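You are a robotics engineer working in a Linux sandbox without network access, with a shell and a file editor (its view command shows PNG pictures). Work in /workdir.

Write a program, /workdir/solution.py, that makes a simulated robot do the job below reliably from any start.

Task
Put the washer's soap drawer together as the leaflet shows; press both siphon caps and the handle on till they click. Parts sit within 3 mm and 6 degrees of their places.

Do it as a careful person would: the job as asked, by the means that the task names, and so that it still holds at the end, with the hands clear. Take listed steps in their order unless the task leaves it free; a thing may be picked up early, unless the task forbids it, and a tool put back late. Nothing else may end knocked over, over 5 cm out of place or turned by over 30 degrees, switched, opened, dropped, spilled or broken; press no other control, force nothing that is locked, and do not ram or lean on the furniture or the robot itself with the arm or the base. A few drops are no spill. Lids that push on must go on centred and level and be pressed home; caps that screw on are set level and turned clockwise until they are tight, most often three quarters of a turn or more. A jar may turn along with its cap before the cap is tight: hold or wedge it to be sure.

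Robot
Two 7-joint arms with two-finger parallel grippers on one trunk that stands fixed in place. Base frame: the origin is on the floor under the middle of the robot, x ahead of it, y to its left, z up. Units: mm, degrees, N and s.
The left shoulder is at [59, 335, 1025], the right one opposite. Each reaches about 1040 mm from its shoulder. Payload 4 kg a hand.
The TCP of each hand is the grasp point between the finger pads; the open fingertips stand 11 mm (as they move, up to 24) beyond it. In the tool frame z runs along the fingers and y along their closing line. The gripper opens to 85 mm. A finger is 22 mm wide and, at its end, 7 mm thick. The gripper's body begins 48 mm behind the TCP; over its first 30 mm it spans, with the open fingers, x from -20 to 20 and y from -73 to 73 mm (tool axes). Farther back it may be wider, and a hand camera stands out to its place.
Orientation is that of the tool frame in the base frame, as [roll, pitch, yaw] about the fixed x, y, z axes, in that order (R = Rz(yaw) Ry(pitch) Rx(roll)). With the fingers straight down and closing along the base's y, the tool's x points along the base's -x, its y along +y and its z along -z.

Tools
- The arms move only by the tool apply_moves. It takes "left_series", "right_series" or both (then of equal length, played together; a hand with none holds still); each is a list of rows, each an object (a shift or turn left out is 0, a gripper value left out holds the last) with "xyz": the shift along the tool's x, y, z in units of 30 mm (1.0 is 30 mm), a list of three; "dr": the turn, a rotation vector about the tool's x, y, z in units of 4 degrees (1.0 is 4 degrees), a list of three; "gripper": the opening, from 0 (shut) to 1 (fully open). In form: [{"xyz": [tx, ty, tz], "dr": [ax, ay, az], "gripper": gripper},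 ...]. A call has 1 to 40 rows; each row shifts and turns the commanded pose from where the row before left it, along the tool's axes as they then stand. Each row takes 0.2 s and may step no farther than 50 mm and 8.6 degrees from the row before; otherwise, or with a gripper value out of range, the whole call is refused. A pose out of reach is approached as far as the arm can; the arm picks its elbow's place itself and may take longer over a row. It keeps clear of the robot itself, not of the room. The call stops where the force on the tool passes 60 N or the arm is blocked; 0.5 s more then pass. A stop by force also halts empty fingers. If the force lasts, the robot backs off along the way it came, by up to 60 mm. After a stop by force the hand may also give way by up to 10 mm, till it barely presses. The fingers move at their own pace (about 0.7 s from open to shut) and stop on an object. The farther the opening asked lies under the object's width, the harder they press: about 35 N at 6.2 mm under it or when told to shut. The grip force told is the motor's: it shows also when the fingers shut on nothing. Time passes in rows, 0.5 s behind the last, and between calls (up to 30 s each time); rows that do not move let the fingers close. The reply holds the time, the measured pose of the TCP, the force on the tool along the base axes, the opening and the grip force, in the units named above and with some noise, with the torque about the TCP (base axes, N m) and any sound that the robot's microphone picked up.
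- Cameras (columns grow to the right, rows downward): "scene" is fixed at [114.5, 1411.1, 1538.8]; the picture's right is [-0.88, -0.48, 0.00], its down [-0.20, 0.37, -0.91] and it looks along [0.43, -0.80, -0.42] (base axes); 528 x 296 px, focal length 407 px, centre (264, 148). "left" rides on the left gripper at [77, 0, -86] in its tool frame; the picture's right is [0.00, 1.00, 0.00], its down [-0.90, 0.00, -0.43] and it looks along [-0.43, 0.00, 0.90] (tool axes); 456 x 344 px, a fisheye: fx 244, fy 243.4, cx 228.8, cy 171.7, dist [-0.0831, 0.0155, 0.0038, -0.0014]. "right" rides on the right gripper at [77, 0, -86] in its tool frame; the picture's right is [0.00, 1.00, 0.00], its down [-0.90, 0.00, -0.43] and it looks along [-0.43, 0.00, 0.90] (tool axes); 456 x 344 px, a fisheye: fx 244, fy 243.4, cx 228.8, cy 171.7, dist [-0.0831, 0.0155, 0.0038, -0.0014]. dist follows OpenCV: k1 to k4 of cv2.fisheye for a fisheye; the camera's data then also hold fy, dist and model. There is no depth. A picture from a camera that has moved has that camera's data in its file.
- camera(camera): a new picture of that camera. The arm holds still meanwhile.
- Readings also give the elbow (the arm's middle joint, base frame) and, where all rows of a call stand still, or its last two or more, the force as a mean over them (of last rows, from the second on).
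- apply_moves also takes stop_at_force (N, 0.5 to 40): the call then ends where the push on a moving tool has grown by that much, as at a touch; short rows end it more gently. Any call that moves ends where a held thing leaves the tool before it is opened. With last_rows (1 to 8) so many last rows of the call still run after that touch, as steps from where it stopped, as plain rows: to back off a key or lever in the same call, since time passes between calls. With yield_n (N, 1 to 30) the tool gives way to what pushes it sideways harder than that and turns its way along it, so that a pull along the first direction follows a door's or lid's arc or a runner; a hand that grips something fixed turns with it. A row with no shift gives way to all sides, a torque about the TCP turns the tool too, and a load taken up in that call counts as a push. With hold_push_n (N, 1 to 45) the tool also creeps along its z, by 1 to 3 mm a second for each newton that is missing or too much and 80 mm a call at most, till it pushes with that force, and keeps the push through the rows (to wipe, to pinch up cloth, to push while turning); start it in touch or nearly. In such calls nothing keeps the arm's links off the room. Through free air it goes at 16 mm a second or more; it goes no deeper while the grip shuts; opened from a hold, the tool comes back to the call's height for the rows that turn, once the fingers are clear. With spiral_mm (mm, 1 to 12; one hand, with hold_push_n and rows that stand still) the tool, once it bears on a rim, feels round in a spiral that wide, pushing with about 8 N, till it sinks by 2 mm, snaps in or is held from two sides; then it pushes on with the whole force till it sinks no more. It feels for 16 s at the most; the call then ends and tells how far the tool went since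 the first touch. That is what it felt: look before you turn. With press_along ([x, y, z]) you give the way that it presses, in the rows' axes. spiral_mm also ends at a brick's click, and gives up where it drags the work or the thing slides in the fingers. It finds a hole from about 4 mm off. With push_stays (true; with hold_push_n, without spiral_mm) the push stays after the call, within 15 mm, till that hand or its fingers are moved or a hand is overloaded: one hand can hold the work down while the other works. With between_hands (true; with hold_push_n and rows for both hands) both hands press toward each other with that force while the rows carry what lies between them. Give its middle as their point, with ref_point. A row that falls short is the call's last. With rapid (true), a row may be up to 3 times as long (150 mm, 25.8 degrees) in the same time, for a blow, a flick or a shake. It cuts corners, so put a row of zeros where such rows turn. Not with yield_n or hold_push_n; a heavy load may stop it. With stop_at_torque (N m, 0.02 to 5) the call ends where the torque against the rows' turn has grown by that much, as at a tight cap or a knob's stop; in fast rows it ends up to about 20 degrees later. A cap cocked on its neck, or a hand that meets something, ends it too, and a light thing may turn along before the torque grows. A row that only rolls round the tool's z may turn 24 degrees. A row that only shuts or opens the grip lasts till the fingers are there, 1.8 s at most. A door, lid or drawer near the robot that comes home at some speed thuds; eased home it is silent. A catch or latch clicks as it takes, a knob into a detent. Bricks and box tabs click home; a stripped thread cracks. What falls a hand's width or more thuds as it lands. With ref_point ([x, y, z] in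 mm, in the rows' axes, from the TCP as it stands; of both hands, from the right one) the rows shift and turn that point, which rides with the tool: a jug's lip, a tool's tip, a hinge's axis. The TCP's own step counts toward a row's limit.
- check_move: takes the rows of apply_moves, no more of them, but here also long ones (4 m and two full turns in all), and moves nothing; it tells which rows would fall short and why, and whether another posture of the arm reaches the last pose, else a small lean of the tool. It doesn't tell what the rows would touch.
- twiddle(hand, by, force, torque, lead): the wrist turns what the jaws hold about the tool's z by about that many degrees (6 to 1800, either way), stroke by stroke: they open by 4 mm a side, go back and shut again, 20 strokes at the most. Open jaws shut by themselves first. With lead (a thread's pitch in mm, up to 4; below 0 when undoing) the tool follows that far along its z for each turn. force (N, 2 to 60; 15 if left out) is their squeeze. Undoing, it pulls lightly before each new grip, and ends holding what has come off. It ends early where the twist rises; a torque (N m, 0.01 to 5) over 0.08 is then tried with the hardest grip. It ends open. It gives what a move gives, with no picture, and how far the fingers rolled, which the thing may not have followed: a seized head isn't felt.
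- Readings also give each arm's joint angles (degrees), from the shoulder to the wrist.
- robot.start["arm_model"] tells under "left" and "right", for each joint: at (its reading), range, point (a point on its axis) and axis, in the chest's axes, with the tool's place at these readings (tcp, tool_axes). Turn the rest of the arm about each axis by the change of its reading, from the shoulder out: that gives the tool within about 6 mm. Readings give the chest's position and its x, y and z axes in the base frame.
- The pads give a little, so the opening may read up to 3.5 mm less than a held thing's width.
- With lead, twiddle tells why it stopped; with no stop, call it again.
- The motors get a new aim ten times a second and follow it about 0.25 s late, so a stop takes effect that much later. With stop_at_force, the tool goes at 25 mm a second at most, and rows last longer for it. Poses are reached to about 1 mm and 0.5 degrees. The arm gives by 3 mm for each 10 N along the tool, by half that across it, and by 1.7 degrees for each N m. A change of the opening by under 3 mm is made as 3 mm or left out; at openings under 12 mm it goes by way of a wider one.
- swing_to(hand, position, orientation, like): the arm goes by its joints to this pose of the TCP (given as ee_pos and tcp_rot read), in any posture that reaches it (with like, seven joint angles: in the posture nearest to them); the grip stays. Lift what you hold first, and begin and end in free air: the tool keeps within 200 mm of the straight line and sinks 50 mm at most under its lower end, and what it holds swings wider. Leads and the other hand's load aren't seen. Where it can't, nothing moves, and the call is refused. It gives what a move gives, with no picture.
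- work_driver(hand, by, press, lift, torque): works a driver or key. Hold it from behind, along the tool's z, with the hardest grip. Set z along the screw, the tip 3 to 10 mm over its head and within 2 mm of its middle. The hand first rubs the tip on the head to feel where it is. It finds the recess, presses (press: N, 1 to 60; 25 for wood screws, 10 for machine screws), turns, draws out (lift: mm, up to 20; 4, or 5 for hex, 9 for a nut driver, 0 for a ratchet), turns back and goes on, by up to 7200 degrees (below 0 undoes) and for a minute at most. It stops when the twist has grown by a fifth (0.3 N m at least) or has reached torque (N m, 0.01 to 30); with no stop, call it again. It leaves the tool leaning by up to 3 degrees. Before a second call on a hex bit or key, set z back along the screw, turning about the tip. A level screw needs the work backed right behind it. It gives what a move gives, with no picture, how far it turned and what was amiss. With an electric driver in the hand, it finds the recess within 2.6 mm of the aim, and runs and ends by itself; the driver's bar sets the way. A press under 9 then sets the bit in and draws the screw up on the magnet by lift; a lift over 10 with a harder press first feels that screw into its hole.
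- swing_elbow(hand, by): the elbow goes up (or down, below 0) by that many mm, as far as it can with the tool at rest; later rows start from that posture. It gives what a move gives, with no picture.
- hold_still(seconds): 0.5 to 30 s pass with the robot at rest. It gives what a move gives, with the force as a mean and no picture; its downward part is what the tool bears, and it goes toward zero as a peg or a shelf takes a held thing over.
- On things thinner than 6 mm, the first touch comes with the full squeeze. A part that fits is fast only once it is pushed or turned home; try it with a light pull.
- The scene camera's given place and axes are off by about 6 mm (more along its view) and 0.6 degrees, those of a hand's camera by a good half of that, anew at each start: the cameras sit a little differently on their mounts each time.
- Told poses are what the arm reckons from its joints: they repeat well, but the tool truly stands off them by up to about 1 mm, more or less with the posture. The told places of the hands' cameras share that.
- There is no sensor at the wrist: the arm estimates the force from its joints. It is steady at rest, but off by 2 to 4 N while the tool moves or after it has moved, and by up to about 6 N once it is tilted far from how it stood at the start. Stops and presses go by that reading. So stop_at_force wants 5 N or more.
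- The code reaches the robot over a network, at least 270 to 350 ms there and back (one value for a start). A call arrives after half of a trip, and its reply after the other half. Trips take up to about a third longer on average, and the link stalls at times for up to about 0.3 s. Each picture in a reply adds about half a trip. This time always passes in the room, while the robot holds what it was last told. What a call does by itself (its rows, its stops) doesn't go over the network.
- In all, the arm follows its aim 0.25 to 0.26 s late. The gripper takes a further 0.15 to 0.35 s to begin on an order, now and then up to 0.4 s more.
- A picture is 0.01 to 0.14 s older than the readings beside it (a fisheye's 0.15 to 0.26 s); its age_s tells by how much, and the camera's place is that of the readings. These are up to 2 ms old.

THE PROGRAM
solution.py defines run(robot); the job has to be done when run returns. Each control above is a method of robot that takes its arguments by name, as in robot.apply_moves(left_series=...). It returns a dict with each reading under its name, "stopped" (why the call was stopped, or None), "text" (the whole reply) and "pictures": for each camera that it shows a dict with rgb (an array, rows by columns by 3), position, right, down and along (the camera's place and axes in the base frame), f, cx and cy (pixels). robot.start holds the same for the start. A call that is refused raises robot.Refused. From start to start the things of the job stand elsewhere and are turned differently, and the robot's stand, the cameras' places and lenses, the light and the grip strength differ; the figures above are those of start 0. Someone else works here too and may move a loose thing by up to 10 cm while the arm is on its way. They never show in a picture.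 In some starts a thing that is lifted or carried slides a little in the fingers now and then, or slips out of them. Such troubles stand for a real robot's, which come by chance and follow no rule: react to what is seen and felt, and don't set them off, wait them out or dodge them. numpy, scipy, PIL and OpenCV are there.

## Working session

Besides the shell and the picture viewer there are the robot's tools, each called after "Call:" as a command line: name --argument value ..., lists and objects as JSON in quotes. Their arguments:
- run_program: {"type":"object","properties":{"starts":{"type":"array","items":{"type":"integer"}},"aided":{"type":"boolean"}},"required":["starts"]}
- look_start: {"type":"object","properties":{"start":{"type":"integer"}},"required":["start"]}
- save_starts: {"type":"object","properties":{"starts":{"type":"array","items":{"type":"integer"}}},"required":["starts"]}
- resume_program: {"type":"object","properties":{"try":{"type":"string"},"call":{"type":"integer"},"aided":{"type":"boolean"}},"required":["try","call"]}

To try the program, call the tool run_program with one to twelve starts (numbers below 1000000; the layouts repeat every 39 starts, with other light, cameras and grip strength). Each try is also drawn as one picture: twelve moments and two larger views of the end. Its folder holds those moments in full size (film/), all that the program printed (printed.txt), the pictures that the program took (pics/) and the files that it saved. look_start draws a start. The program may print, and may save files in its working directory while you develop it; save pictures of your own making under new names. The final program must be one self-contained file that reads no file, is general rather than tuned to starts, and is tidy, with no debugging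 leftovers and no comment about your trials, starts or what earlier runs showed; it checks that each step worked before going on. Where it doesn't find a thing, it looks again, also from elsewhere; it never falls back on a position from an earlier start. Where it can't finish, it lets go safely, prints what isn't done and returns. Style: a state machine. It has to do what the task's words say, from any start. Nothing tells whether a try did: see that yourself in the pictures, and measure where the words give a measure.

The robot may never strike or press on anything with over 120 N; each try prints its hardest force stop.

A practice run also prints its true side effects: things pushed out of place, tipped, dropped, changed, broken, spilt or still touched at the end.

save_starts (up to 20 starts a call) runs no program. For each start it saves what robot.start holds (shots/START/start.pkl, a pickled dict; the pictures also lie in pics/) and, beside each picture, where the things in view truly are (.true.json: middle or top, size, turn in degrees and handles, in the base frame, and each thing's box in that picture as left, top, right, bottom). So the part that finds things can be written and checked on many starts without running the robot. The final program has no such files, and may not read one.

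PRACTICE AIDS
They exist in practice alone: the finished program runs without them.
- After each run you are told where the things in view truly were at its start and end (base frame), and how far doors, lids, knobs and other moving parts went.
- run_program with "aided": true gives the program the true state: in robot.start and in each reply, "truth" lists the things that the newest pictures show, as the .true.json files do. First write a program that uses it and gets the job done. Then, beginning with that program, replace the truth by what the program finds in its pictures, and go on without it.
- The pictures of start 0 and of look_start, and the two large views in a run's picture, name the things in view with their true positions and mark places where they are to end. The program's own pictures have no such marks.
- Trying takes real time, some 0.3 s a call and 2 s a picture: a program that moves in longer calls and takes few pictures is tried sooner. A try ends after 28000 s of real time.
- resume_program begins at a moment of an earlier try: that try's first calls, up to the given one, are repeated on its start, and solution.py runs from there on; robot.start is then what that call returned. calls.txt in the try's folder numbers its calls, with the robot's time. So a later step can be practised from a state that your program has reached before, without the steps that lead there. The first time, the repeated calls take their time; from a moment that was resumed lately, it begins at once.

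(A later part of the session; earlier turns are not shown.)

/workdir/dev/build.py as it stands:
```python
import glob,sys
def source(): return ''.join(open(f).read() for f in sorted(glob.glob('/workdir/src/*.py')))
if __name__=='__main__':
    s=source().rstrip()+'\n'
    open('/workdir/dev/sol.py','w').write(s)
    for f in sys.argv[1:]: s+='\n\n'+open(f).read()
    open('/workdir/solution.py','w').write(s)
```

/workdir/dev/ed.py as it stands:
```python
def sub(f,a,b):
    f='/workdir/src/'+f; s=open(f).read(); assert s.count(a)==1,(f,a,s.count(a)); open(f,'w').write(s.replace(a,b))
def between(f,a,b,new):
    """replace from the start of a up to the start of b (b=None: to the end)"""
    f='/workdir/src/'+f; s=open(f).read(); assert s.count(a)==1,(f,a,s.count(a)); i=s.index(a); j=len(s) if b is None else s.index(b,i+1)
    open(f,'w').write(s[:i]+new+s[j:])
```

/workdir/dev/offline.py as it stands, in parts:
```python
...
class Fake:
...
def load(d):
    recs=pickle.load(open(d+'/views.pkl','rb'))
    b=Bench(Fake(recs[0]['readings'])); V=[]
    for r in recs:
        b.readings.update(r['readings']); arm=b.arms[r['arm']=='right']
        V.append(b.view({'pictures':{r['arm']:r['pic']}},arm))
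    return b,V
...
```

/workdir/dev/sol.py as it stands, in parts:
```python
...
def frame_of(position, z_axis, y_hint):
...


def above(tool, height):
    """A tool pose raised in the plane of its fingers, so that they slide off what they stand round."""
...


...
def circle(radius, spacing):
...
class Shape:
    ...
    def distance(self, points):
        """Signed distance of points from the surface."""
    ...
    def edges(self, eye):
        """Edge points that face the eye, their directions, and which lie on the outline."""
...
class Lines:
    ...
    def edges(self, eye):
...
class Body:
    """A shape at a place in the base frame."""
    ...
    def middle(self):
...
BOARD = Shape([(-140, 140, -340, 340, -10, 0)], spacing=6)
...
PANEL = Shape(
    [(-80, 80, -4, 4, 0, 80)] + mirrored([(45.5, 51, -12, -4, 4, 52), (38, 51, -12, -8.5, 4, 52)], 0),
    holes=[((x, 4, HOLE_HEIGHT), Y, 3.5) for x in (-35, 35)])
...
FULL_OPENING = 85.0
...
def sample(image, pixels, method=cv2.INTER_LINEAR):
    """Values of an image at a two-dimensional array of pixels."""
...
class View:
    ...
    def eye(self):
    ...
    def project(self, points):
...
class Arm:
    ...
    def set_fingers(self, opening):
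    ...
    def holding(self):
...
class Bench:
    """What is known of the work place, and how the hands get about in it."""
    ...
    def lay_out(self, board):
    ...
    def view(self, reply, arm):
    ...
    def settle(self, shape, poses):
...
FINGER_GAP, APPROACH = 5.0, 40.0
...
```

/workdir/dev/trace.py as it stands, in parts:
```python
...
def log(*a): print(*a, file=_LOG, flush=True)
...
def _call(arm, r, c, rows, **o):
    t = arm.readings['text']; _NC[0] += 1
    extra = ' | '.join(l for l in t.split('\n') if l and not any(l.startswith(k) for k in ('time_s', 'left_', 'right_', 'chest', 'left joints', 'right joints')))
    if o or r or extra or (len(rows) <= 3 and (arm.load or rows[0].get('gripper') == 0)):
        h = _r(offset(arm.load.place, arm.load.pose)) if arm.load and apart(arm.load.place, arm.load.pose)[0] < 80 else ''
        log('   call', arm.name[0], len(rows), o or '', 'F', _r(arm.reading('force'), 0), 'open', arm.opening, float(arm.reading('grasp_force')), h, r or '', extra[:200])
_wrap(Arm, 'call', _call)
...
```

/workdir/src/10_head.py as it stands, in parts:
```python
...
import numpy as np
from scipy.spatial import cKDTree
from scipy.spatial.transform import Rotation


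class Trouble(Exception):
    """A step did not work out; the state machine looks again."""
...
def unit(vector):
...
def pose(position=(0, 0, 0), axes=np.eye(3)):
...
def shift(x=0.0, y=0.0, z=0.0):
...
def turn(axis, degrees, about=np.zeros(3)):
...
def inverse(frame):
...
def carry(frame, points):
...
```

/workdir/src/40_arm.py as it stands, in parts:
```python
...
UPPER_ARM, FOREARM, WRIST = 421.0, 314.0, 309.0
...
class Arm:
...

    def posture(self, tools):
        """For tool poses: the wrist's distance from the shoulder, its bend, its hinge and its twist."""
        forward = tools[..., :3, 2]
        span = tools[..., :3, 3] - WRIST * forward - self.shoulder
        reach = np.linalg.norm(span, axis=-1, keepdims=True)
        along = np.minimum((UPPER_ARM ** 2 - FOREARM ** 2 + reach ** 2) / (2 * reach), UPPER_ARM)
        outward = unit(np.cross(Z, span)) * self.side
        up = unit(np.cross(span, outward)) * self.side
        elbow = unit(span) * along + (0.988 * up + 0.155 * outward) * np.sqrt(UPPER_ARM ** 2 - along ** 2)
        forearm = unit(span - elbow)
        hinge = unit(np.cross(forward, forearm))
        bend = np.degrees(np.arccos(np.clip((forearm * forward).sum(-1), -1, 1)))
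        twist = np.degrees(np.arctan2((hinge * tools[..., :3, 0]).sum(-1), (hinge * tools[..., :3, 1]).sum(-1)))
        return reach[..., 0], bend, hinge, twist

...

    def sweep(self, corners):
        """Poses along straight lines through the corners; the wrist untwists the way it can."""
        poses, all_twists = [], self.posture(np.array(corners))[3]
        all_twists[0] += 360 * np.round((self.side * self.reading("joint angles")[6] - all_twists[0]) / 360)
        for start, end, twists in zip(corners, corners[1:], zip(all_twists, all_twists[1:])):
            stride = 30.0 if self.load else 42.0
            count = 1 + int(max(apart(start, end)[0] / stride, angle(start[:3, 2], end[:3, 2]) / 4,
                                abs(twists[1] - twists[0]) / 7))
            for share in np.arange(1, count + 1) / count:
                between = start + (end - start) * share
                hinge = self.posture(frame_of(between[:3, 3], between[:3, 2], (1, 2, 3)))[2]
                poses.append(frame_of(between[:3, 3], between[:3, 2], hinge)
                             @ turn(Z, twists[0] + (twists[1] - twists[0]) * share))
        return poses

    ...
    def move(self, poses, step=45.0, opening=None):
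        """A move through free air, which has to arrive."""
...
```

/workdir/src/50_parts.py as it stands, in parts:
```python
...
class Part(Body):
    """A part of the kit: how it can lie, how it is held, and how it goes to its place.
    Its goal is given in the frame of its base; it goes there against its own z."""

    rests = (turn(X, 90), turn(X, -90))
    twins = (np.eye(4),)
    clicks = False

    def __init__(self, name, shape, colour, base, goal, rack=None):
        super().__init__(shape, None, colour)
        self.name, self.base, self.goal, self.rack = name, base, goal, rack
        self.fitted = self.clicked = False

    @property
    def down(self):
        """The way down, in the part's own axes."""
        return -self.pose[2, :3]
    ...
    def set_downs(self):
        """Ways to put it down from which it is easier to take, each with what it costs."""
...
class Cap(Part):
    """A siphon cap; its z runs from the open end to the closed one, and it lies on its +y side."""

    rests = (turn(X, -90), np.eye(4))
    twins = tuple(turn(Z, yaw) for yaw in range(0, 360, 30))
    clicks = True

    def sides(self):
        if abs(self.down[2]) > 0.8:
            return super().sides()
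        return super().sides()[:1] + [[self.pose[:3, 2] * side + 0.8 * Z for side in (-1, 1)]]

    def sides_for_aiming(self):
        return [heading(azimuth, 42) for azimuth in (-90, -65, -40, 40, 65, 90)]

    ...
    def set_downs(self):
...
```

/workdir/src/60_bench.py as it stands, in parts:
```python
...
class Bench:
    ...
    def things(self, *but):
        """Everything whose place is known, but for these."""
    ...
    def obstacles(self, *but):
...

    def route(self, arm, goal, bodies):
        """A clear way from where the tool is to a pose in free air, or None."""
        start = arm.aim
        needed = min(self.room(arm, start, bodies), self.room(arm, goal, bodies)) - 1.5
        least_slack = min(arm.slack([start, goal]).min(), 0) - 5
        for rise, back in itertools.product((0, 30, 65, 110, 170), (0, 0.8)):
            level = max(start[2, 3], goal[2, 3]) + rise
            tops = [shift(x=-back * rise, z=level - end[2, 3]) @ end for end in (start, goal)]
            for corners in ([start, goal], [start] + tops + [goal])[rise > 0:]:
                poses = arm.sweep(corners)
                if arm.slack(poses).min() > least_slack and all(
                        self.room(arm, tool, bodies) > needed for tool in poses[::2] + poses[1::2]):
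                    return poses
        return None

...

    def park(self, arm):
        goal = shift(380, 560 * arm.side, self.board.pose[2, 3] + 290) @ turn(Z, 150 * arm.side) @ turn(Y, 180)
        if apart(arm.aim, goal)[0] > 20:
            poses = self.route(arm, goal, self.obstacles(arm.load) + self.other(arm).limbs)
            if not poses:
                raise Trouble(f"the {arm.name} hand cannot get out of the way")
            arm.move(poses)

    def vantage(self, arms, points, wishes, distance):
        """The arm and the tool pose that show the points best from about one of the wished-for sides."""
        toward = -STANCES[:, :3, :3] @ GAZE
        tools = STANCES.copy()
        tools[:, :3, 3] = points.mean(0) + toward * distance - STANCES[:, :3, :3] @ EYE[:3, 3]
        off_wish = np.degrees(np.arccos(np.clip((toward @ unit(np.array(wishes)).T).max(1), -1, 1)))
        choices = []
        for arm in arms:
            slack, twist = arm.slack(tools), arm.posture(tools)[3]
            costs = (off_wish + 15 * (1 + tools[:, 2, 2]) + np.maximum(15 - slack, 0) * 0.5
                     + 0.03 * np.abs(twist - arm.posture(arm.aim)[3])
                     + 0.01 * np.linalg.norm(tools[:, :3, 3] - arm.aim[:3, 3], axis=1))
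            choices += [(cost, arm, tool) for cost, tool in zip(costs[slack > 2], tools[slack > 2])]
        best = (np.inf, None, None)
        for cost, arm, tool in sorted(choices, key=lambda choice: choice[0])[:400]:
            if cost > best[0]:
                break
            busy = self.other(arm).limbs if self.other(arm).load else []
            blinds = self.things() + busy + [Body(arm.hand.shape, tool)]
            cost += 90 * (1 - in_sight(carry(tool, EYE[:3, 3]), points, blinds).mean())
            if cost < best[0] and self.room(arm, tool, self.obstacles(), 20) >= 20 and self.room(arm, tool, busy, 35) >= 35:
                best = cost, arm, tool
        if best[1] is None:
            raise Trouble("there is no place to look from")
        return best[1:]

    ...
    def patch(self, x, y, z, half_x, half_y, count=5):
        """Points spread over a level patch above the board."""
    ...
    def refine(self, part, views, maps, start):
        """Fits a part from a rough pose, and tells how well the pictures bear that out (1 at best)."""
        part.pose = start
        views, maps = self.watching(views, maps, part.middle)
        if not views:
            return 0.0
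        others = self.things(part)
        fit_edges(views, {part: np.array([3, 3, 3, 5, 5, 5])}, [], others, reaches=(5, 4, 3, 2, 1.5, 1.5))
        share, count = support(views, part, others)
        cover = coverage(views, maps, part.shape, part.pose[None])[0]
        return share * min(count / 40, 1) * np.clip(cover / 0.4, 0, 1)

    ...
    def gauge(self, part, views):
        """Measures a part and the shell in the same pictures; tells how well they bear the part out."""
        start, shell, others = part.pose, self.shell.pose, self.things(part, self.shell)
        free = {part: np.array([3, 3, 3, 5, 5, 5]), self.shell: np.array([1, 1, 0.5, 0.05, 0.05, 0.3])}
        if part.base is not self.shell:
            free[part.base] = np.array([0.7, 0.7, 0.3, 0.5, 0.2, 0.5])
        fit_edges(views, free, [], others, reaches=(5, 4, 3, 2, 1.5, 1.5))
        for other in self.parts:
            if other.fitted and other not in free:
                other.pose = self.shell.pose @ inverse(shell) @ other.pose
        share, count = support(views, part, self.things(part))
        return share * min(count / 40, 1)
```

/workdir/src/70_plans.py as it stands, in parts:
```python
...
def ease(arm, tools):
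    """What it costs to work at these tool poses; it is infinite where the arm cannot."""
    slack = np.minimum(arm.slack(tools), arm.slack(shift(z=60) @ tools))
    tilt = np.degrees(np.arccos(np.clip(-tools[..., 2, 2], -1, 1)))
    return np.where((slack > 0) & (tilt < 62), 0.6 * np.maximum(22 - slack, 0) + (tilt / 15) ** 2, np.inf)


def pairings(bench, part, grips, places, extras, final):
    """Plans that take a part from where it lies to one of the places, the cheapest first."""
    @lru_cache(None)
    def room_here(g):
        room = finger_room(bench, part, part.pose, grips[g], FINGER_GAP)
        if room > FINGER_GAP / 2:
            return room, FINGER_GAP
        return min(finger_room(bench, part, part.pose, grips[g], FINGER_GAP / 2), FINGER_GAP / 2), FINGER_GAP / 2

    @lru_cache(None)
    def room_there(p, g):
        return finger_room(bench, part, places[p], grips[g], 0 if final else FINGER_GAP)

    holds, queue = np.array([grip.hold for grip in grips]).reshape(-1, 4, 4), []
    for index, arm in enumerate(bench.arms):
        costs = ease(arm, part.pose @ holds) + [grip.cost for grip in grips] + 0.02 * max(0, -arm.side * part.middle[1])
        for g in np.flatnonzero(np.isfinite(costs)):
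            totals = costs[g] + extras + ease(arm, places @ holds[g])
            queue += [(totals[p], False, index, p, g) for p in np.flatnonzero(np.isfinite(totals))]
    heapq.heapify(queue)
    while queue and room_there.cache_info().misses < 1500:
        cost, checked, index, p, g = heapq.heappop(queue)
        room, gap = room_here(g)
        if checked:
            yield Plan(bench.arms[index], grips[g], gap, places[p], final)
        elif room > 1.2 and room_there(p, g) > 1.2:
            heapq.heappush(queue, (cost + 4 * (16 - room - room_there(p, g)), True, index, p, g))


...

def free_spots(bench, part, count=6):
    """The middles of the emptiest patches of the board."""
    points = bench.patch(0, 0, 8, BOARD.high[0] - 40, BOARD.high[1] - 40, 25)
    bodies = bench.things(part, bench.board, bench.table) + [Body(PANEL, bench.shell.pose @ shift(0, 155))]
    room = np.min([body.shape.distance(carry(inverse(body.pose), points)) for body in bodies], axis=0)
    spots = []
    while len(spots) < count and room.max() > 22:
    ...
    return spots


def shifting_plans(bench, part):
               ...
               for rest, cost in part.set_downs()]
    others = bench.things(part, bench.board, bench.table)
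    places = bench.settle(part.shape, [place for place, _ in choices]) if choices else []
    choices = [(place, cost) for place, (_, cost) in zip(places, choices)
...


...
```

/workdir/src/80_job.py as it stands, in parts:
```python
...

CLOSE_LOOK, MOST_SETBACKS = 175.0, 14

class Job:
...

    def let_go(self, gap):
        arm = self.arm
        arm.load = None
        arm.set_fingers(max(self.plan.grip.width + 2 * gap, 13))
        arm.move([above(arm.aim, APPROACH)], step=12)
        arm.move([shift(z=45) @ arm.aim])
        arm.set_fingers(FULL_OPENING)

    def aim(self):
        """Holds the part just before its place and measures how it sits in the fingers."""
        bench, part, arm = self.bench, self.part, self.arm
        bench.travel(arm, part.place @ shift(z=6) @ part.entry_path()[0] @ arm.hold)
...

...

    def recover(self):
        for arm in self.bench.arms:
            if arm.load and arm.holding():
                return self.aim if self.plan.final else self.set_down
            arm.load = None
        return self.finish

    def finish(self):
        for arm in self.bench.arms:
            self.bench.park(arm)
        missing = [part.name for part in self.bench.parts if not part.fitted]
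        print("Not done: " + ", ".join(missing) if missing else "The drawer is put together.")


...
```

```bash
cd /workdir/dev; python3 - <<'E'
from ed import *
sub('10_head.py','from scipy.spatial import cKDTree\n','from scipy.spatial import cKDTree\nfrom scipy.spatial.distance import cdist\n')
between('40_arm.py','    def posture(','    def sweep(','''    def joints(self, tools):
        """Where the wrist and the elbow will be at these tool poses."""
        wrist = tools[..., :3, 3] - WRIST * tools[..., :3, 2]
        span = wrist - self.shoulder
        reach = np.linalg.norm(span, axis=-1, keepdims=True)
        along = np.minimum((UPPER_ARM ** 2 - FOREARM ** 2 + reach ** 2) / (2 * reach), UPPER_ARM)
        outward = unit(np.cross(Z, span)) * self.side
        up = unit(np.cross(span, outward)) * self.side
        return wrist, self.shoulder + unit(span) * along + (0.988 * up + 0.155 * outward) * np.sqrt(UPPER_ARM ** 2 - along ** 2)

    def bones(self, tool):
        """Points along the middle of the arm, from the back of the hand to the shoulder."""
        corners = [carry(tool, -130 * Z), *self.joints(tool), self.shoulder]
        return np.vstack([np.linspace(start, end, 9) for start, end in zip(corners, corners[1:])])

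    def posture(self, tools):
        """For tool poses: the wrist's distance from the shoulder, its bend, its hinge and its twist."""
        (wrist, elbow), forward = self.joints(tools), tools[..., :3, 2]
        forearm = unit(wrist - elbow)
        hinge = unit(np.cross(forward, forearm))
        bend = np.degrees(np.arccos(np.clip((forearm * forward).sum(-1), -1, 1)))
        twist = np.degrees(np.arctan2((hinge * tools[..., :3, 0]).sum(-1), (hinge * tools[..., :3, 1]).sum(-1)))
        return np.linalg.norm(wrist - self.shoulder, axis=-1), bend, hinge, twist

    def trespass(self, tools):
        """How far the wrist would be over on the other arm's side."""
        return np.maximum(-self.side * (tools[..., 1, 3] - WRIST * tools[..., 1, 2]), 0)

    def slack(self, tools):
        """Roughly how many degrees the tightest joint has to spare at these tool poses."""
        tools = np.asarray(tools)
        reach, bend, _, twist = self.posture(tools)
        return np.min([(724 - reach) / 2, (reach - 280) / 2, bend - 20, 111 - bend, 158 - np.abs(twist),
                       (270 - self.trespass(tools)) / 3], axis=0)

''')
between('60_bench.py','    def route(','    def park(','''    def crowded(self, arm, tool, margin=0.0):
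        """Whether an arm would come too near the other one at a tool pose."""
        other = self.other(arm)
        return (cdist(arm.bones(tool), other.bones(other.aim)).min() < 135 + margin
                or self.room(arm, tool, other.limbs, 31 + margin) < 30 + margin)

    def route(self, arm, goal, alone=False):
        """A clear way from where the tool is to a pose in free air, or None."""
        start, bodies = arm.aim, self.obstacles(arm.load)
        needed = min(self.room(arm, start, bodies), self.room(arm, goal, bodies)) - 1.5
        least_slack = min(arm.slack([start, goal]).min(), 0) - 5
        for rise, back in itertools.product((0, 30, 65, 110, 170), (0, 0.8)):
            level = max(start[2, 3], goal[2, 3]) + rise
            tops = [shift(x=-back * rise, z=level - end[2, 3]) @ end for end in (start, goal)]
            for corners in ([start, goal], [start] + tops + [goal])[rise > 0:]:
                poses = arm.sweep(corners)
                if arm.slack(poses).min() > least_slack and all(
                        self.room(arm, tool, bodies) > needed and (alone or not self.crowded(arm, tool, -15))
                        for tool in poses[::2] + poses[1::2]):
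                    return poses
        return None

    def travel(self, arm, goal):
        """Takes the tool to a pose in free air; the other hand makes way if it has to."""
        other = self.other(arm)
        poses = self.route(arm, goal, alone=not other.load)
        if not poses:
            raise Trouble(f"there is no clear way for the {arm.name} hand")
        if not other.load and any(self.crowded(arm, tool, 40) for tool in poses[::-1]):
            self.park(other)
        arm.move(poses)

''')
sub('60_bench.py','self.route(arm, goal, self.obstacles(arm.load) + self.other(arm).limbs)','self.route(arm, goal)')
sub('60_bench.py','''                     + 0.03 * np.abs(twist''','''                     + 0.03 * arm.trespass(tools) + 0.03 * np.abs(twist''')
sub('60_bench.py','''            if cost < best[0] and self.room(arm, tool, self.obstacles(), 20) >= 20 and self.room(arm, tool, busy, 35) >= 35:''','''            if cost < best[0] and self.room(arm, tool, self.obstacles(), 20) >= 20 and not (busy and self.crowded(arm, tool)):''')
sub('60_bench.py','{part: np.array([3, 3, 3, 5, 5, 5])}, [], others','{part: part.looseness}, [], others')
sub('60_bench.py','{part: np.array([3, 3, 3, 5, 5, 5]), self.shell','{part: part.looseness, self.shell')
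sub('50_parts.py','''    twins = (np.eye(4),)
    clicks = False
''','''    twins = (np.eye(4),)
    looseness = np.array([3, 3, 3, 5, 5, 5])
    clicks = False
''')
sub('50_parts.py','''range(0, 360, 30))
    clicks = True''','''range(0, 360, 30))
    looseness = np.array([3, 3, 3, 5, 5, 0.01])
    clicks = True''')
sub('70_plans.py','''    return np.where((slack > 0) & (tilt < 62), 0.6 * np.maximum(22 - slack, 0) + (tilt / 15) ** 2, np.inf)''','''    cost = 0.6 * np.maximum(22 - slack, 0) + (tilt / 15) ** 2 + 0.02 * arm.trespass(tools)
    return np.where((slack > 0) & (tilt < 62), cost, np.inf)''')
sub('70_plans.py',' + 0.02 * max(0, -arm.side * part.middle[1])','')
between('70_plans.py','def free_spots','    others = bench.things(part, bench.board, bench.table)\n    places','''def free_spots(bench, part):
    """The middles of the emptiest patches in each half of the board, and the room that they have."""
    points = bench.patch(0, 0, 8, BOARD.high[0] - 40, BOARD.high[1] - 40, 25)
    bodies = bench.things(part, bench.board, bench.table) + [Body(PANEL, bench.shell.pose @ shift(0, 155))]
    room = np.min([body.shape.distance(carry(inverse(body.pose), points)) for body in bodies], axis=0)
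    for side in (-1, 1) * 4:
        best = np.argmax(room * (side * (points[:, 1] - bench.board.pose[1, 3]) > 0))
        if room[best] > 22:
            yield points[best], room[best]
        room[np.linalg.norm(points - points[best], axis=1) < 45] = 0


def shifting_plans(bench, part):
    """Plans that put a part down on a free patch of the board."""
    choices = [(pose(spot) @ turn(Z, yaw) @ rest @ pose(-part.shape.middle), cost + 0.2 * max(60 - room, 0))
               for spot, room in free_spots(bench, part) for yaw in range(0, 360, 30)
               for rest, cost in part.set_downs()]
''')
sub('80_job.py','MOST_SETBACKS = 175.0, 14','MOST_SETBACKS = 175.0, 4')
E
python3 build.py trace.py
```

```text
(no output)
```

Call:
run_program --starts '[12]' --aided true

```text
start 12: the program ran to its end; ended at 157 s after 37 calls; force stops 0; side effects: none; picture: runs/009_start12/film.png
truly, at the start (base frame, mm): long divider middle [378.0, 30.0, 785.0], turned -90.0 degrees; short divider middle [563.0, -160.0, 784.0], turned -90.0 degrees; gel flap middle [563.0, -240.0, 784.0], turned -90.0 degrees; sieve middle [463.0, -160.0, 784.0], turned -90.0 degrees; short divider middle [463.0, -240.0, 784.0], turned -90.0 degrees; softener cover middle [371.0, 378.0, 761.0], turned -178.0 degrees; front panel middle [528.0, 350.0, 790.0], turned 180.0 degrees; siphon cap middle [430.0, 165.0, 761.0], turned -85.0 degrees; siphon cap middle [427.0, -200.0, 761.0], turned -119.0 degrees; drawer handle middle [492.0, 271.0, 758.0], turned -139.0 degrees; soap drawer shell middle [533.0, 34.0, 778.0], turned -90.0 degrees; soap drawer job board middle [478.0, 50.0, 752.0], turned -90.0 degrees; soap drawer leaflet middle [735.0, 50.0, 873.0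], turned -90.0 degrees
truly, at the end (base frame, mm): long divider middle [378.0, 30.0, 785.0], turned -90.0 degrees; short divider middle [563.0, -160.0, 784.0], turned -90.0 degrees; gel flap middle [563.0, -240.0, 784.0], turned -90.0 degrees; sieve middle [463.0, -160.0, 784.0], turned -90.0 degrees; short divider middle [463.0, -240.0, 784.0], turned -90.0 degrees; softener cover middle [371.0, 378.0, 761.0], turned -178.0 degrees; front panel middle [528.0, 350.0, 790.0], turned 180.0 degrees; siphon cap middle [430.0, 165.0, 761.0], turned -85.0 degrees; siphon cap middle [431.0, -208.0, 761.0], turned -67.0 degrees; drawer handle middle [492.0, 271.0, 758.0], turned -139.0 degrees
take: the siphon cap left the fingers
Not done: siphon cap, siphon cap, long divider, short divider, short divider, sieve, gel flap, softener cover, front panel, handle
```

```bash
cd /workdir/runs/009_start12; sed -n '/== find/,$p' log.txt | cut -c1-260
```

```text
== find [siphon cap] t=78 cpu=41 views=12
  spot siphon cap True [-50.3, -250.2, 10.3] [0.04, 1.0, -0.02] [0.89] [1.3, 0.5, -0.8] [12, 13]
  bore 12 0.0
  bore 13 -1.0
== choose_grip [siphon cap] t=125 cpu=44 views=14
  plan left shift w 22.0 tilts [18.0, 19.0] slack [20.0, 32.0] room [7.3, 8.0] to [-81.0, 175.0, 11.0]
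== reach [siphon cap] t=125 cpu=51 views=14
  reach [0.99, 0.88] [-0.0, 0.1, 0.4, -0.4, 0.4, -0.0] [1.6, 0.6, -1.1]
== take [siphon cap] t=138 cpu=52 views=15
   call l 7 {'stop_at_force': 10} F [-1.0, 1.0, 0.0] open 32.0 0.1   
   call l 3  F [-1.0, 1.0, 0.0] open 22.1 37.9   
   call l 7 {'stop_at_force': 20} F [-2.0, 2.0, -2.0] open 0.0 30.8  stopped in row 7 (left hand): the held thing left the tool; the commanded pose is now the measured one stopped in row 7 (left hand): the held thing left the tool; the commanded pose is now th
!! take: the siphon cap left the fingers
== recover [siphon cap] t=151 cpu=52 views=15
== finish [siphon cap] t=151 cpu=52 views=15
!! Not done: siphon cap, siphon cap, long divider, short divider, short divider, sieve, gel flap, softener cover, front panel, handle
```

```bash
cd /workdir/dev; python3 - <<'E'
from ed import *
between('80_job.py','    def let_go(','    def aim(','''    def let_go(self, gap):
        """Opens the fingers a little, draws them off the part and takes the hand up."""
        arm = self.arm
        arm.load = None
        arm.set_fingers(max(self.plan.grip.width + 2 * gap, 13))
        arm.move([above(arm.aim, APPROACH)], step=12)
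        arm.move([shift(z=max(self.bench.board.pose[2, 3] + 125 - arm.aim[2, 3], 5)) @ arm.aim])
        arm.set_fingers(FULL_OPENING)
        self.arm = None

''')
between('80_job.py','    def recover(','    def finish(','''    def recover(self):
        bench, part, arm = self.bench, self.part, self.arm
        if arm and arm.load and arm.holding():
            return self.aim if self.plan.final else self.set_down
        if arm:
            if arm.load:
                part.pose = bench.settle(part.shape, [part.pose])[0]
            self.let_go(self.plan.gap)
        return self.find if part else self.survey

''')
sub('80_job.py','MOST_SETBACKS = 175.0, 4','MOST_SETBACKS = 175.0, 6')
E
sed -i "s/h, r or '', extra\[:200\])/h, r or extra[:200])/" trace.py
python3 build.py trace.py
```

```text
(no output)
```

Call:
run_program --starts '[12,4]' --aided true

```text
start 12: the program ran to its end; ended at 317 s after 89 calls; force stops 0; side effects: soapdrawer siphon1 is still touched; picture: runs/010_start12/film.png
truly, at the start (base frame, mm): long divider middle [378.0, 30.0, 785.0], turned -90.0 degrees; short divider middle [563.0, -160.0, 784.0], turned -90.0 degrees; gel flap middle [563.0, -240.0, 784.0], turned -90.0 degrees; sieve middle [463.0, -160.0, 784.0], turned -90.0 degrees; short divider middle [463.0, -240.0, 784.0], turned -90.0 degrees; softener cover middle [371.0, 378.0, 761.0], turned -178.0 degrees; front panel middle [528.0, 350.0, 790.0], turned 180.0 degrees; siphon cap middle [430.0, 165.0, 761.0], turned -85.0 degrees; siphon cap middle [427.0, -200.0, 761.0], turned -119.0 degrees; drawer handle middle [492.0, 271.0, 758.0], turned -139.0 degrees; soap drawer shell middle [533.0, 34.0, 778.0], turned -90.0 degrees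; soap drawer job board middle [478.0, 50.0, 752.0], turned -90.0 degrees; soap drawer leaflet middle [735.0, 50.0, 873.0], turned -90.0 degrees
truly, at the end (base frame, mm): long divider middle [378.0, 30.0, 785.0], turned -90.0 degrees; short divider middle [563.0, -160.0, 784.0], turned -90.0 degrees; gel flap middle [563.0, -240.0, 784.0], turned -90.0 degrees; sieve middle [463.0, -160.0, 784.0], turned -90.0 degrees; short divider middle [463.0, -240.0, 784.0], turned -90.0 degrees; softener cover middle [371.0, 378.0, 761.0], turned -178.0 degrees; front panel middle [528.0, 350.0, 790.0], turned 180.0 degrees; siphon cap middle [430.0, 165.0, 761.0], turned -85.0 degrees; siphon cap middle [380.0, -559.0, 1017.0], turned 108.0 degrees; drawer handle middle [492.0, 271.0, 758.0], turned -139.0 degrees
aim: there is no place to look from
aim: there is no place to look from
aim: there is no place to look from
aim: there is no place to look from
aim: there is no place to look from
aim: there is no place to look from
Not done: siphon cap, siphon cap, long divider, short divider, short divider, sieve, gel flap, softener cover, front panel, handle

start 4: the program ran to its end; ended at 278 s after 78 calls; force stops 0; side effects: none; picture: runs/010_start4/film.png
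truly, at the start (base frame, mm): long divider middle [428.0, 30.0, 785.0], turned -90.0 degrees; short divider middle [613.0, -160.0, 784.0], turned -90.0 degrees; gel flap middle [613.0, -240.0, 784.0], turned -90.0 degrees; sieve middle [513.0, -160.0, 784.0], turned -90.0 degrees; short divider middle [513.0, -240.0, 784.0], turned -90.0 degrees; softener cover middle [433.0, 276.0, 763.0], turned -90.0 degrees; front panel middle [578.0, 350.0, 790.0], turned 180.0 degrees; siphon cap middle [477.0, 9.0, 761.0], turned 36.0 degrees; siphon cap middle [468.0, -314.0, 751.0], turned -104.0 degrees; drawer handle middle [498.0, 278.0, 758.0], turned -91.0 degrees; soap drawer shell middle [583.0, 34.0, 778.0], turned -90.0 degrees; soap drawer job board middle [528.0, 50.0, 752.0], turned -90.0 degrees; soap drawer leaflet middle [785.0, 50.0, 873.0], turned -90.0 degrees
truly, at the end (base frame, mm): long divider middle [428.0, 30.0, 785.0], turned -90.0 degrees; short divider middle [613.0, -160.0, 784.0], turned -90.0 degrees; gel flap middle [613.0, -240.0, 784.0], turned -90.0 degrees; sieve middle [513.0, -160.0, 784.0], turned -90.0 degrees; short divider middle [513.0, -240.0, 784.0], turned -90.0 degrees; softener cover middle [433.0, 276.0, 763.0], turned -90.0 degrees; front panel middle [578.0, 350.0, 790.0], turned 180.0 degrees; siphon cap middle [477.0, 9.0, 761.0], turned 36.0 degrees; siphon cap middle [427.0, -199.0, 769.0], turned 151.0 degrees; drawer handle middle [498.0, 278.0, 758.0], turned -91.0 degrees
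reach: the siphon cap is not where it was
choose_grip: there is no way to take the siphon cap
choose_grip: there is no way to take the siphon cap
choose_grip: there is no way to take the siphon cap
choose_grip: there is no way to take the siphon cap
choose_grip: there is no way to take the siphon cap
Not done: siphon cap, siphon cap, long divider, short divider, short divider, sieve, gel flap, softener cover, front panel, handle
```

```bash
cd /workdir/runs; cat > ../dev/lg <<'E'
#!/bin/bash
# lg RUN_START [pattern to start from] : compact log
f=$(ls -d /workdir/runs/*$1)/log.txt
sed -n "/${2:-== find}/,\$p" $f | grep -v "^== \(choose_part\|let_go\|recover\|choose_grip\)" | cut -c1-${3:-230}
E
chmod +x ../dev/lg; ../dev/lg 010_start12 | head -62; ../dev/lg 010_start4 | head -42
```

```text
== find [siphon cap] t=78 cpu=43 views=12
  spot siphon cap True [-50.2, -250.1, 10.2] [0.03, 1.0, -0.02] [0.92] [1.3, 0.6, -0.9] [12, 13]
  bore 12 0.0
  bore 13 -1.0
  plan left shift w 22.0 tilts [18.0, 19.0] slack [20.0, 32.0] room [7.1, 8.0] to [-81.0, 175.0, 11.0]
== reach [siphon cap] t=125 cpu=52 views=14
  reach [1.0, 0.9] [0.1, 0.3, 0.4, -0.3, 0.3, -0.0] [1.8, 0.6, -1.3]
== take [siphon cap] t=139 cpu=54 views=15
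   call l 7 {'stop_at_force': 10} F [-2.0, 1.0, 2.0] open 32.0 0.2  
   call l 3  F [-2.0, 1.0, 2.0] open 21.6 38.4  
   call l 7 {'stop_at_force': 20} F [-2.0, 1.0, -2.0] open 21.6 37.6  
== set_down [siphon cap] t=151 cpu=54 views=15
   call l 2  F [1.0, 1.0, 2.0] open 21.6 37.7  
   call l 3  F [-2.0, 1.0, 3.0] open 21.6 38.2  
   call l 3  F [-1.0, -0.0, 2.0] open 21.6 37.1  
   call l 3  F [-1.0, 0.0, 1.0] open 21.6 37.8  
   call l 9 {'stop_at_force': 7} F [0.0, 2.0, 2.0] open 21.6 37.9  
== find [siphon cap] t=177 cpu=54 views=15
  spot siphon cap True [-100.0, 172.8, 10.4] [-0.0, 1.0, 0.03] [0.78] [0.3, 0.5, -0.7] [15, 16]
  bore 15 0.0
  bore 16 1.0
  plan right shift w 22.0 tilts [39.0, 52.0] slack [15.0, 44.0] room [8.0, 8.0] to [-100.0, -250.0, 0.0]
== reach [siphon cap] t=189 cpu=60 views=17
  reach [0.92, 0.86] [0.3, 1.0, 1.0, 0.2, -0.3, 0.0] [-0.7, 0.7, -1.6]
== take [siphon cap] t=208 cpu=62 views=18
   call r 7 {'stop_at_force': 10} F [2.0, -0.0, 2.0] open 32.0 0.0  
   call r 3  F [2.0, -0.0, 3.0] open 21.6 37.4  
   call r 7 {'stop_at_force': 20} F [3.0, -1.0, 1.0] open 21.6 37.7  
== set_down [siphon cap] t=221 cpu=62 views=18
   call r 3  F [2.0, -3.0, 2.0] open 21.6 37.5  
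   call r 3  F [2.0, -2.0, 1.0] open 21.6 37.5  
   call r 3  F [2.0, -2.0, 1.0] open 21.6 38.1  
   call r 9 {'stop_at_force': 7} F [3.0, -1.0, 4.0] open 21.6 37.6  
== find [siphon cap] t=242 cpu=62 views=18
  spot siphon cap True [-101.2, -248.2, 16.8] [0.0, 0.0, -1.0] [1.0] [0.3, 1.5, -2.3] [18, 19]
  bore 18 1.0
  bore 19 1.0
  plan right final w 22.0 tilts [10.0, 10.0] slack [21.0, 44.0] room [8.0, 6.8] to [21.0, 30.0, 4.0]
== reach [siphon cap] t=259 cpu=68 views=20
  reach [0.99, 0.99] [0.2, 0.4, 0.3, 0.2, 0.1, 0.0] [0.2, 1.1, -2.0]
== take [siphon cap] t=268 cpu=69 views=21
   call r 7 {'stop_at_force': 10} F [0.0, 2.0, 2.0] open 31.7 0.1  
   call r 3  F [0.0, 2.0, 2.0] open 21.6 37.6  
   call r 7 {'stop_at_force': 20} F [0.0, 1.0, 1.0] open 21.6 38.0  
== aim [siphon cap] t=280 cpu=69 views=21
!! aim: there is no place to look from
== aim [siphon cap] t=284 cpu=73 views=21
   call r 3  F [1.0, -0.0, 1.0] open 21.6 38.2 [1.0, 0.2, 37.6, -0.3, 0.1, -0.1] 
!! aim: there is no place to look from
== aim [siphon cap] t=290 cpu=75 views=21
   call r 3  F [1.0, -0.0, 1.0] open 21.6 37.6 [1.0, 0.2, 37.6, -0.3, 0.1, -0.1] 
!! aim: there is no place to look from
== aim [siphon cap] t=294 cpu=78 views=21
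   call r 3  F [1.0, -0.0, 1.0] open 21.6 38.1 [1.0, 0.2, 37.6, -0.3, 0.1, -0.1] 
!! aim: there is no place to look from
== aim [siphon cap] t=298 cpu=82 views=21
   call r 3  F [1.0, -0.0, 0.0] open 21.6 37.8 [1.0, 0.2, 37.6, -0.3, 0.1, -0.1] 
!! aim: there is no place to look from
== aim [siphon cap] t=303 cpu=84 views=21
   call r 3  F [1.0, -0.0, 1.0] open 21.6 37.2 [1.0, 0.2, 37.6, -0.3, 0.1, -0.1] 
!! aim: there is no place to look from
== finish [siphon cap] t=307 cpu=87 views=21
== find [siphon cap] t=67 cpu=44 views=12
  spot siphon cap True [-59.7, -364.4, -0.0] [-0.02, 1.0, 0.07] [0.91] [0.5, -0.1, -0.7] [12, 13]
  bore 12 0.0
  bore 13 -0.7
  plan right shift w 22.0 tilts [28.0, 60.0] slack [24.0, 42.0] room [8.0, 8.0] to [-100.0, -250.0, 0.0]
== reach [siphon cap] t=108 cpu=50 views=14
  reach [0.79, 0.85] [0.2, 0.0, 0.2, 0.1, -0.1, 0.0] [0.2, -0.2, -0.7]
== take [siphon cap] t=119 cpu=51 views=15
   call r 7 {'stop_at_force': 10} F [0.0, -0.0, -1.0] open 31.7 0.0  
   call r 3  F [-0.0, -0.0, -0.0] open 22.1 40.8  
   call r 7 {'stop_at_force': 20} F [-0.0, 2.0, -2.0] open 22.1 40.9  
== set_down [siphon cap] t=131 cpu=51 views=15
   call r 3  F [-1.0, -1.0, 1.0] open 22.1 41.0  
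   call r 3  F [-1.0, 0.0, 1.0] open 22.1 40.7  
   call r 3  F [-1.0, 1.0, 1.0] open 22.1 39.9  
   call r 9 {'stop_at_force': 7} F [-1.0, 1.0, 3.0] open 22.1 41.1  
== find [siphon cap] t=154 cpu=51 views=15
  spot siphon cap True [-99.1, -249.1, 17.4] [0.01, -0.02, -1.0] [1.0] [2.0, 0.2, -1.4] [15, 16]
  bore 15 -1.0
  bore 16 -1.0
  plan right shift w 22.0 tilts [44.0, 45.0] slack [32.0, 8.0] room [1.9, 8.0] to [-91.0, -316.0, 11.0]
== reach [siphon cap] t=165 cpu=59 views=17
!! reach: the siphon cap is not where it was
== find [siphon cap] t=190 cpu=59 views=18
  spot siphon cap True [-100.6, -247.7, 18.2] [0.0, -0.01, 1.0] [0.94] [0.6, 1.5, -0.6] [18, 19]
  bore 18 1.0
  bore 19 1.0
!! choose_grip: there is no way to take the siphon cap
== find [siphon cap] t=200 cpu=63 views=20
  spot siphon cap True [-100.9, -247.7, 18.1] [0.0, -0.01, 1.0] [0.94] [0.3, 1.6, -0.7] [20, 21]
  bore 20 1.0
  bore 21 1.0
!! choose_grip: there is no way to take the siphon cap
== find [siphon cap] t=213 cpu=67 views=22
  spot siphon cap True [-100.8, -247.7, 18.6] [0.0, -0.01, 1.0] [0.82] [0.4, 1.5, -0.1] [22, 23]
  bore 22 1.0
  bore 23 1.0
!! choose_grip: there is no way to take the siphon cap
== find [siphon cap] t=226 cpu=72 views=24
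  spot siphon cap True [-100.7, -248.5, 18.4] [-0.02, -0.01, 1.0] [0.8] [0.4, 0.7, -0.3] [24, 25]
  bore 24 1.0
  bore 25 1.0
```

```bash
cd /workdir/dev; cat >> offline.py <<'E'
def replay(name,i):
    """bench as it stood at view i of a traced run, and all views up to then"""
    d=glob.glob(f'/workdir/runs/*{name}')[0]; recs=pickle.load(open(d+'/views.pkl','rb'))
    b=Bench(Fake(recs[0]['readings'])); V=[]
    for r in recs[:i+1]:
        b.readings.update(r['readings']); arm=b.arms[r['arm']=='right']
        V.append(b.view({'pictures':{r['arm']:r['pic']}},arm))
    k=recs[i]['snap']; b.lay_out(k['board']); b.shell.pose,b.leaflet.pose=k['shell'],k['leaflet']
    for p,(q,f) in zip(b.parts,k['parts']): p.pose,p.fitted=q,f
    for a,m,w,l in zip(b.arms,k['mounts'],k['white'],k['loads']):
        a.mount,a.white,a.aim=m,w,a.tool
        if l: a.load,a.hold=b.parts[l[0]],l[1]
    return b,V
def crop(v,c,half=60,n=400,bodies=(),others=()):
    f=frame_of(c,c-v.eye,-Z+0.01*X); g=np.linspace(-half,half,n)
    P=carry(f,np.stack(np.meshgrid(g,g,[0.]),-1)[:,:,0])
    im=np.ascontiguousarray(sample(v.rgb,v.project(P),cv2.INTER_CUBIC).clip(0,255).astype(np.uint8))
    e=carry(inverse(f),v.eye)
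    for b in bodies:
        p,_=v.edges(b,list(bodies)+list(others)); q=carry(inverse(f)@b.pose,p); q=e+(q-e)*(-e[2]/(q[:,2:]-e[2]))
        for u in (q[:,:2]+half)/(2*half)*(n-1): cv2.circle(im,tuple(int(x*16) for x in u),14,(255,0,255),-1,cv2.LINE_AA,shift=4)
    return im
def sheet(ims,cols=4,out='/workdir/tmp/a.png'):
    ims=list(ims)
    while len(ims)%cols: ims.append(ims[0]*0)
    cv2.imwrite(out,np.vstack([np.hstack(ims[i:i+cols]) for i in range(0,len(ims),cols)])[:,:,::-1])
E
cat > t_s.py <<'E'
from offline import *
ims=[]
for name,idx,k in (('010_start4',(12,13),14),('010_start4',(15,16),17),('010_start12',(13,),14),('010_start12',(16,),17),('010_start12',(18,19),20)):
    b,V=replay(name,k)
    ims+=[crop(V[i],b.parts[0].middle,35,300) for i in idx]
sheet(ims)
E
python3 t_s.py
```

```text
(no output)
```

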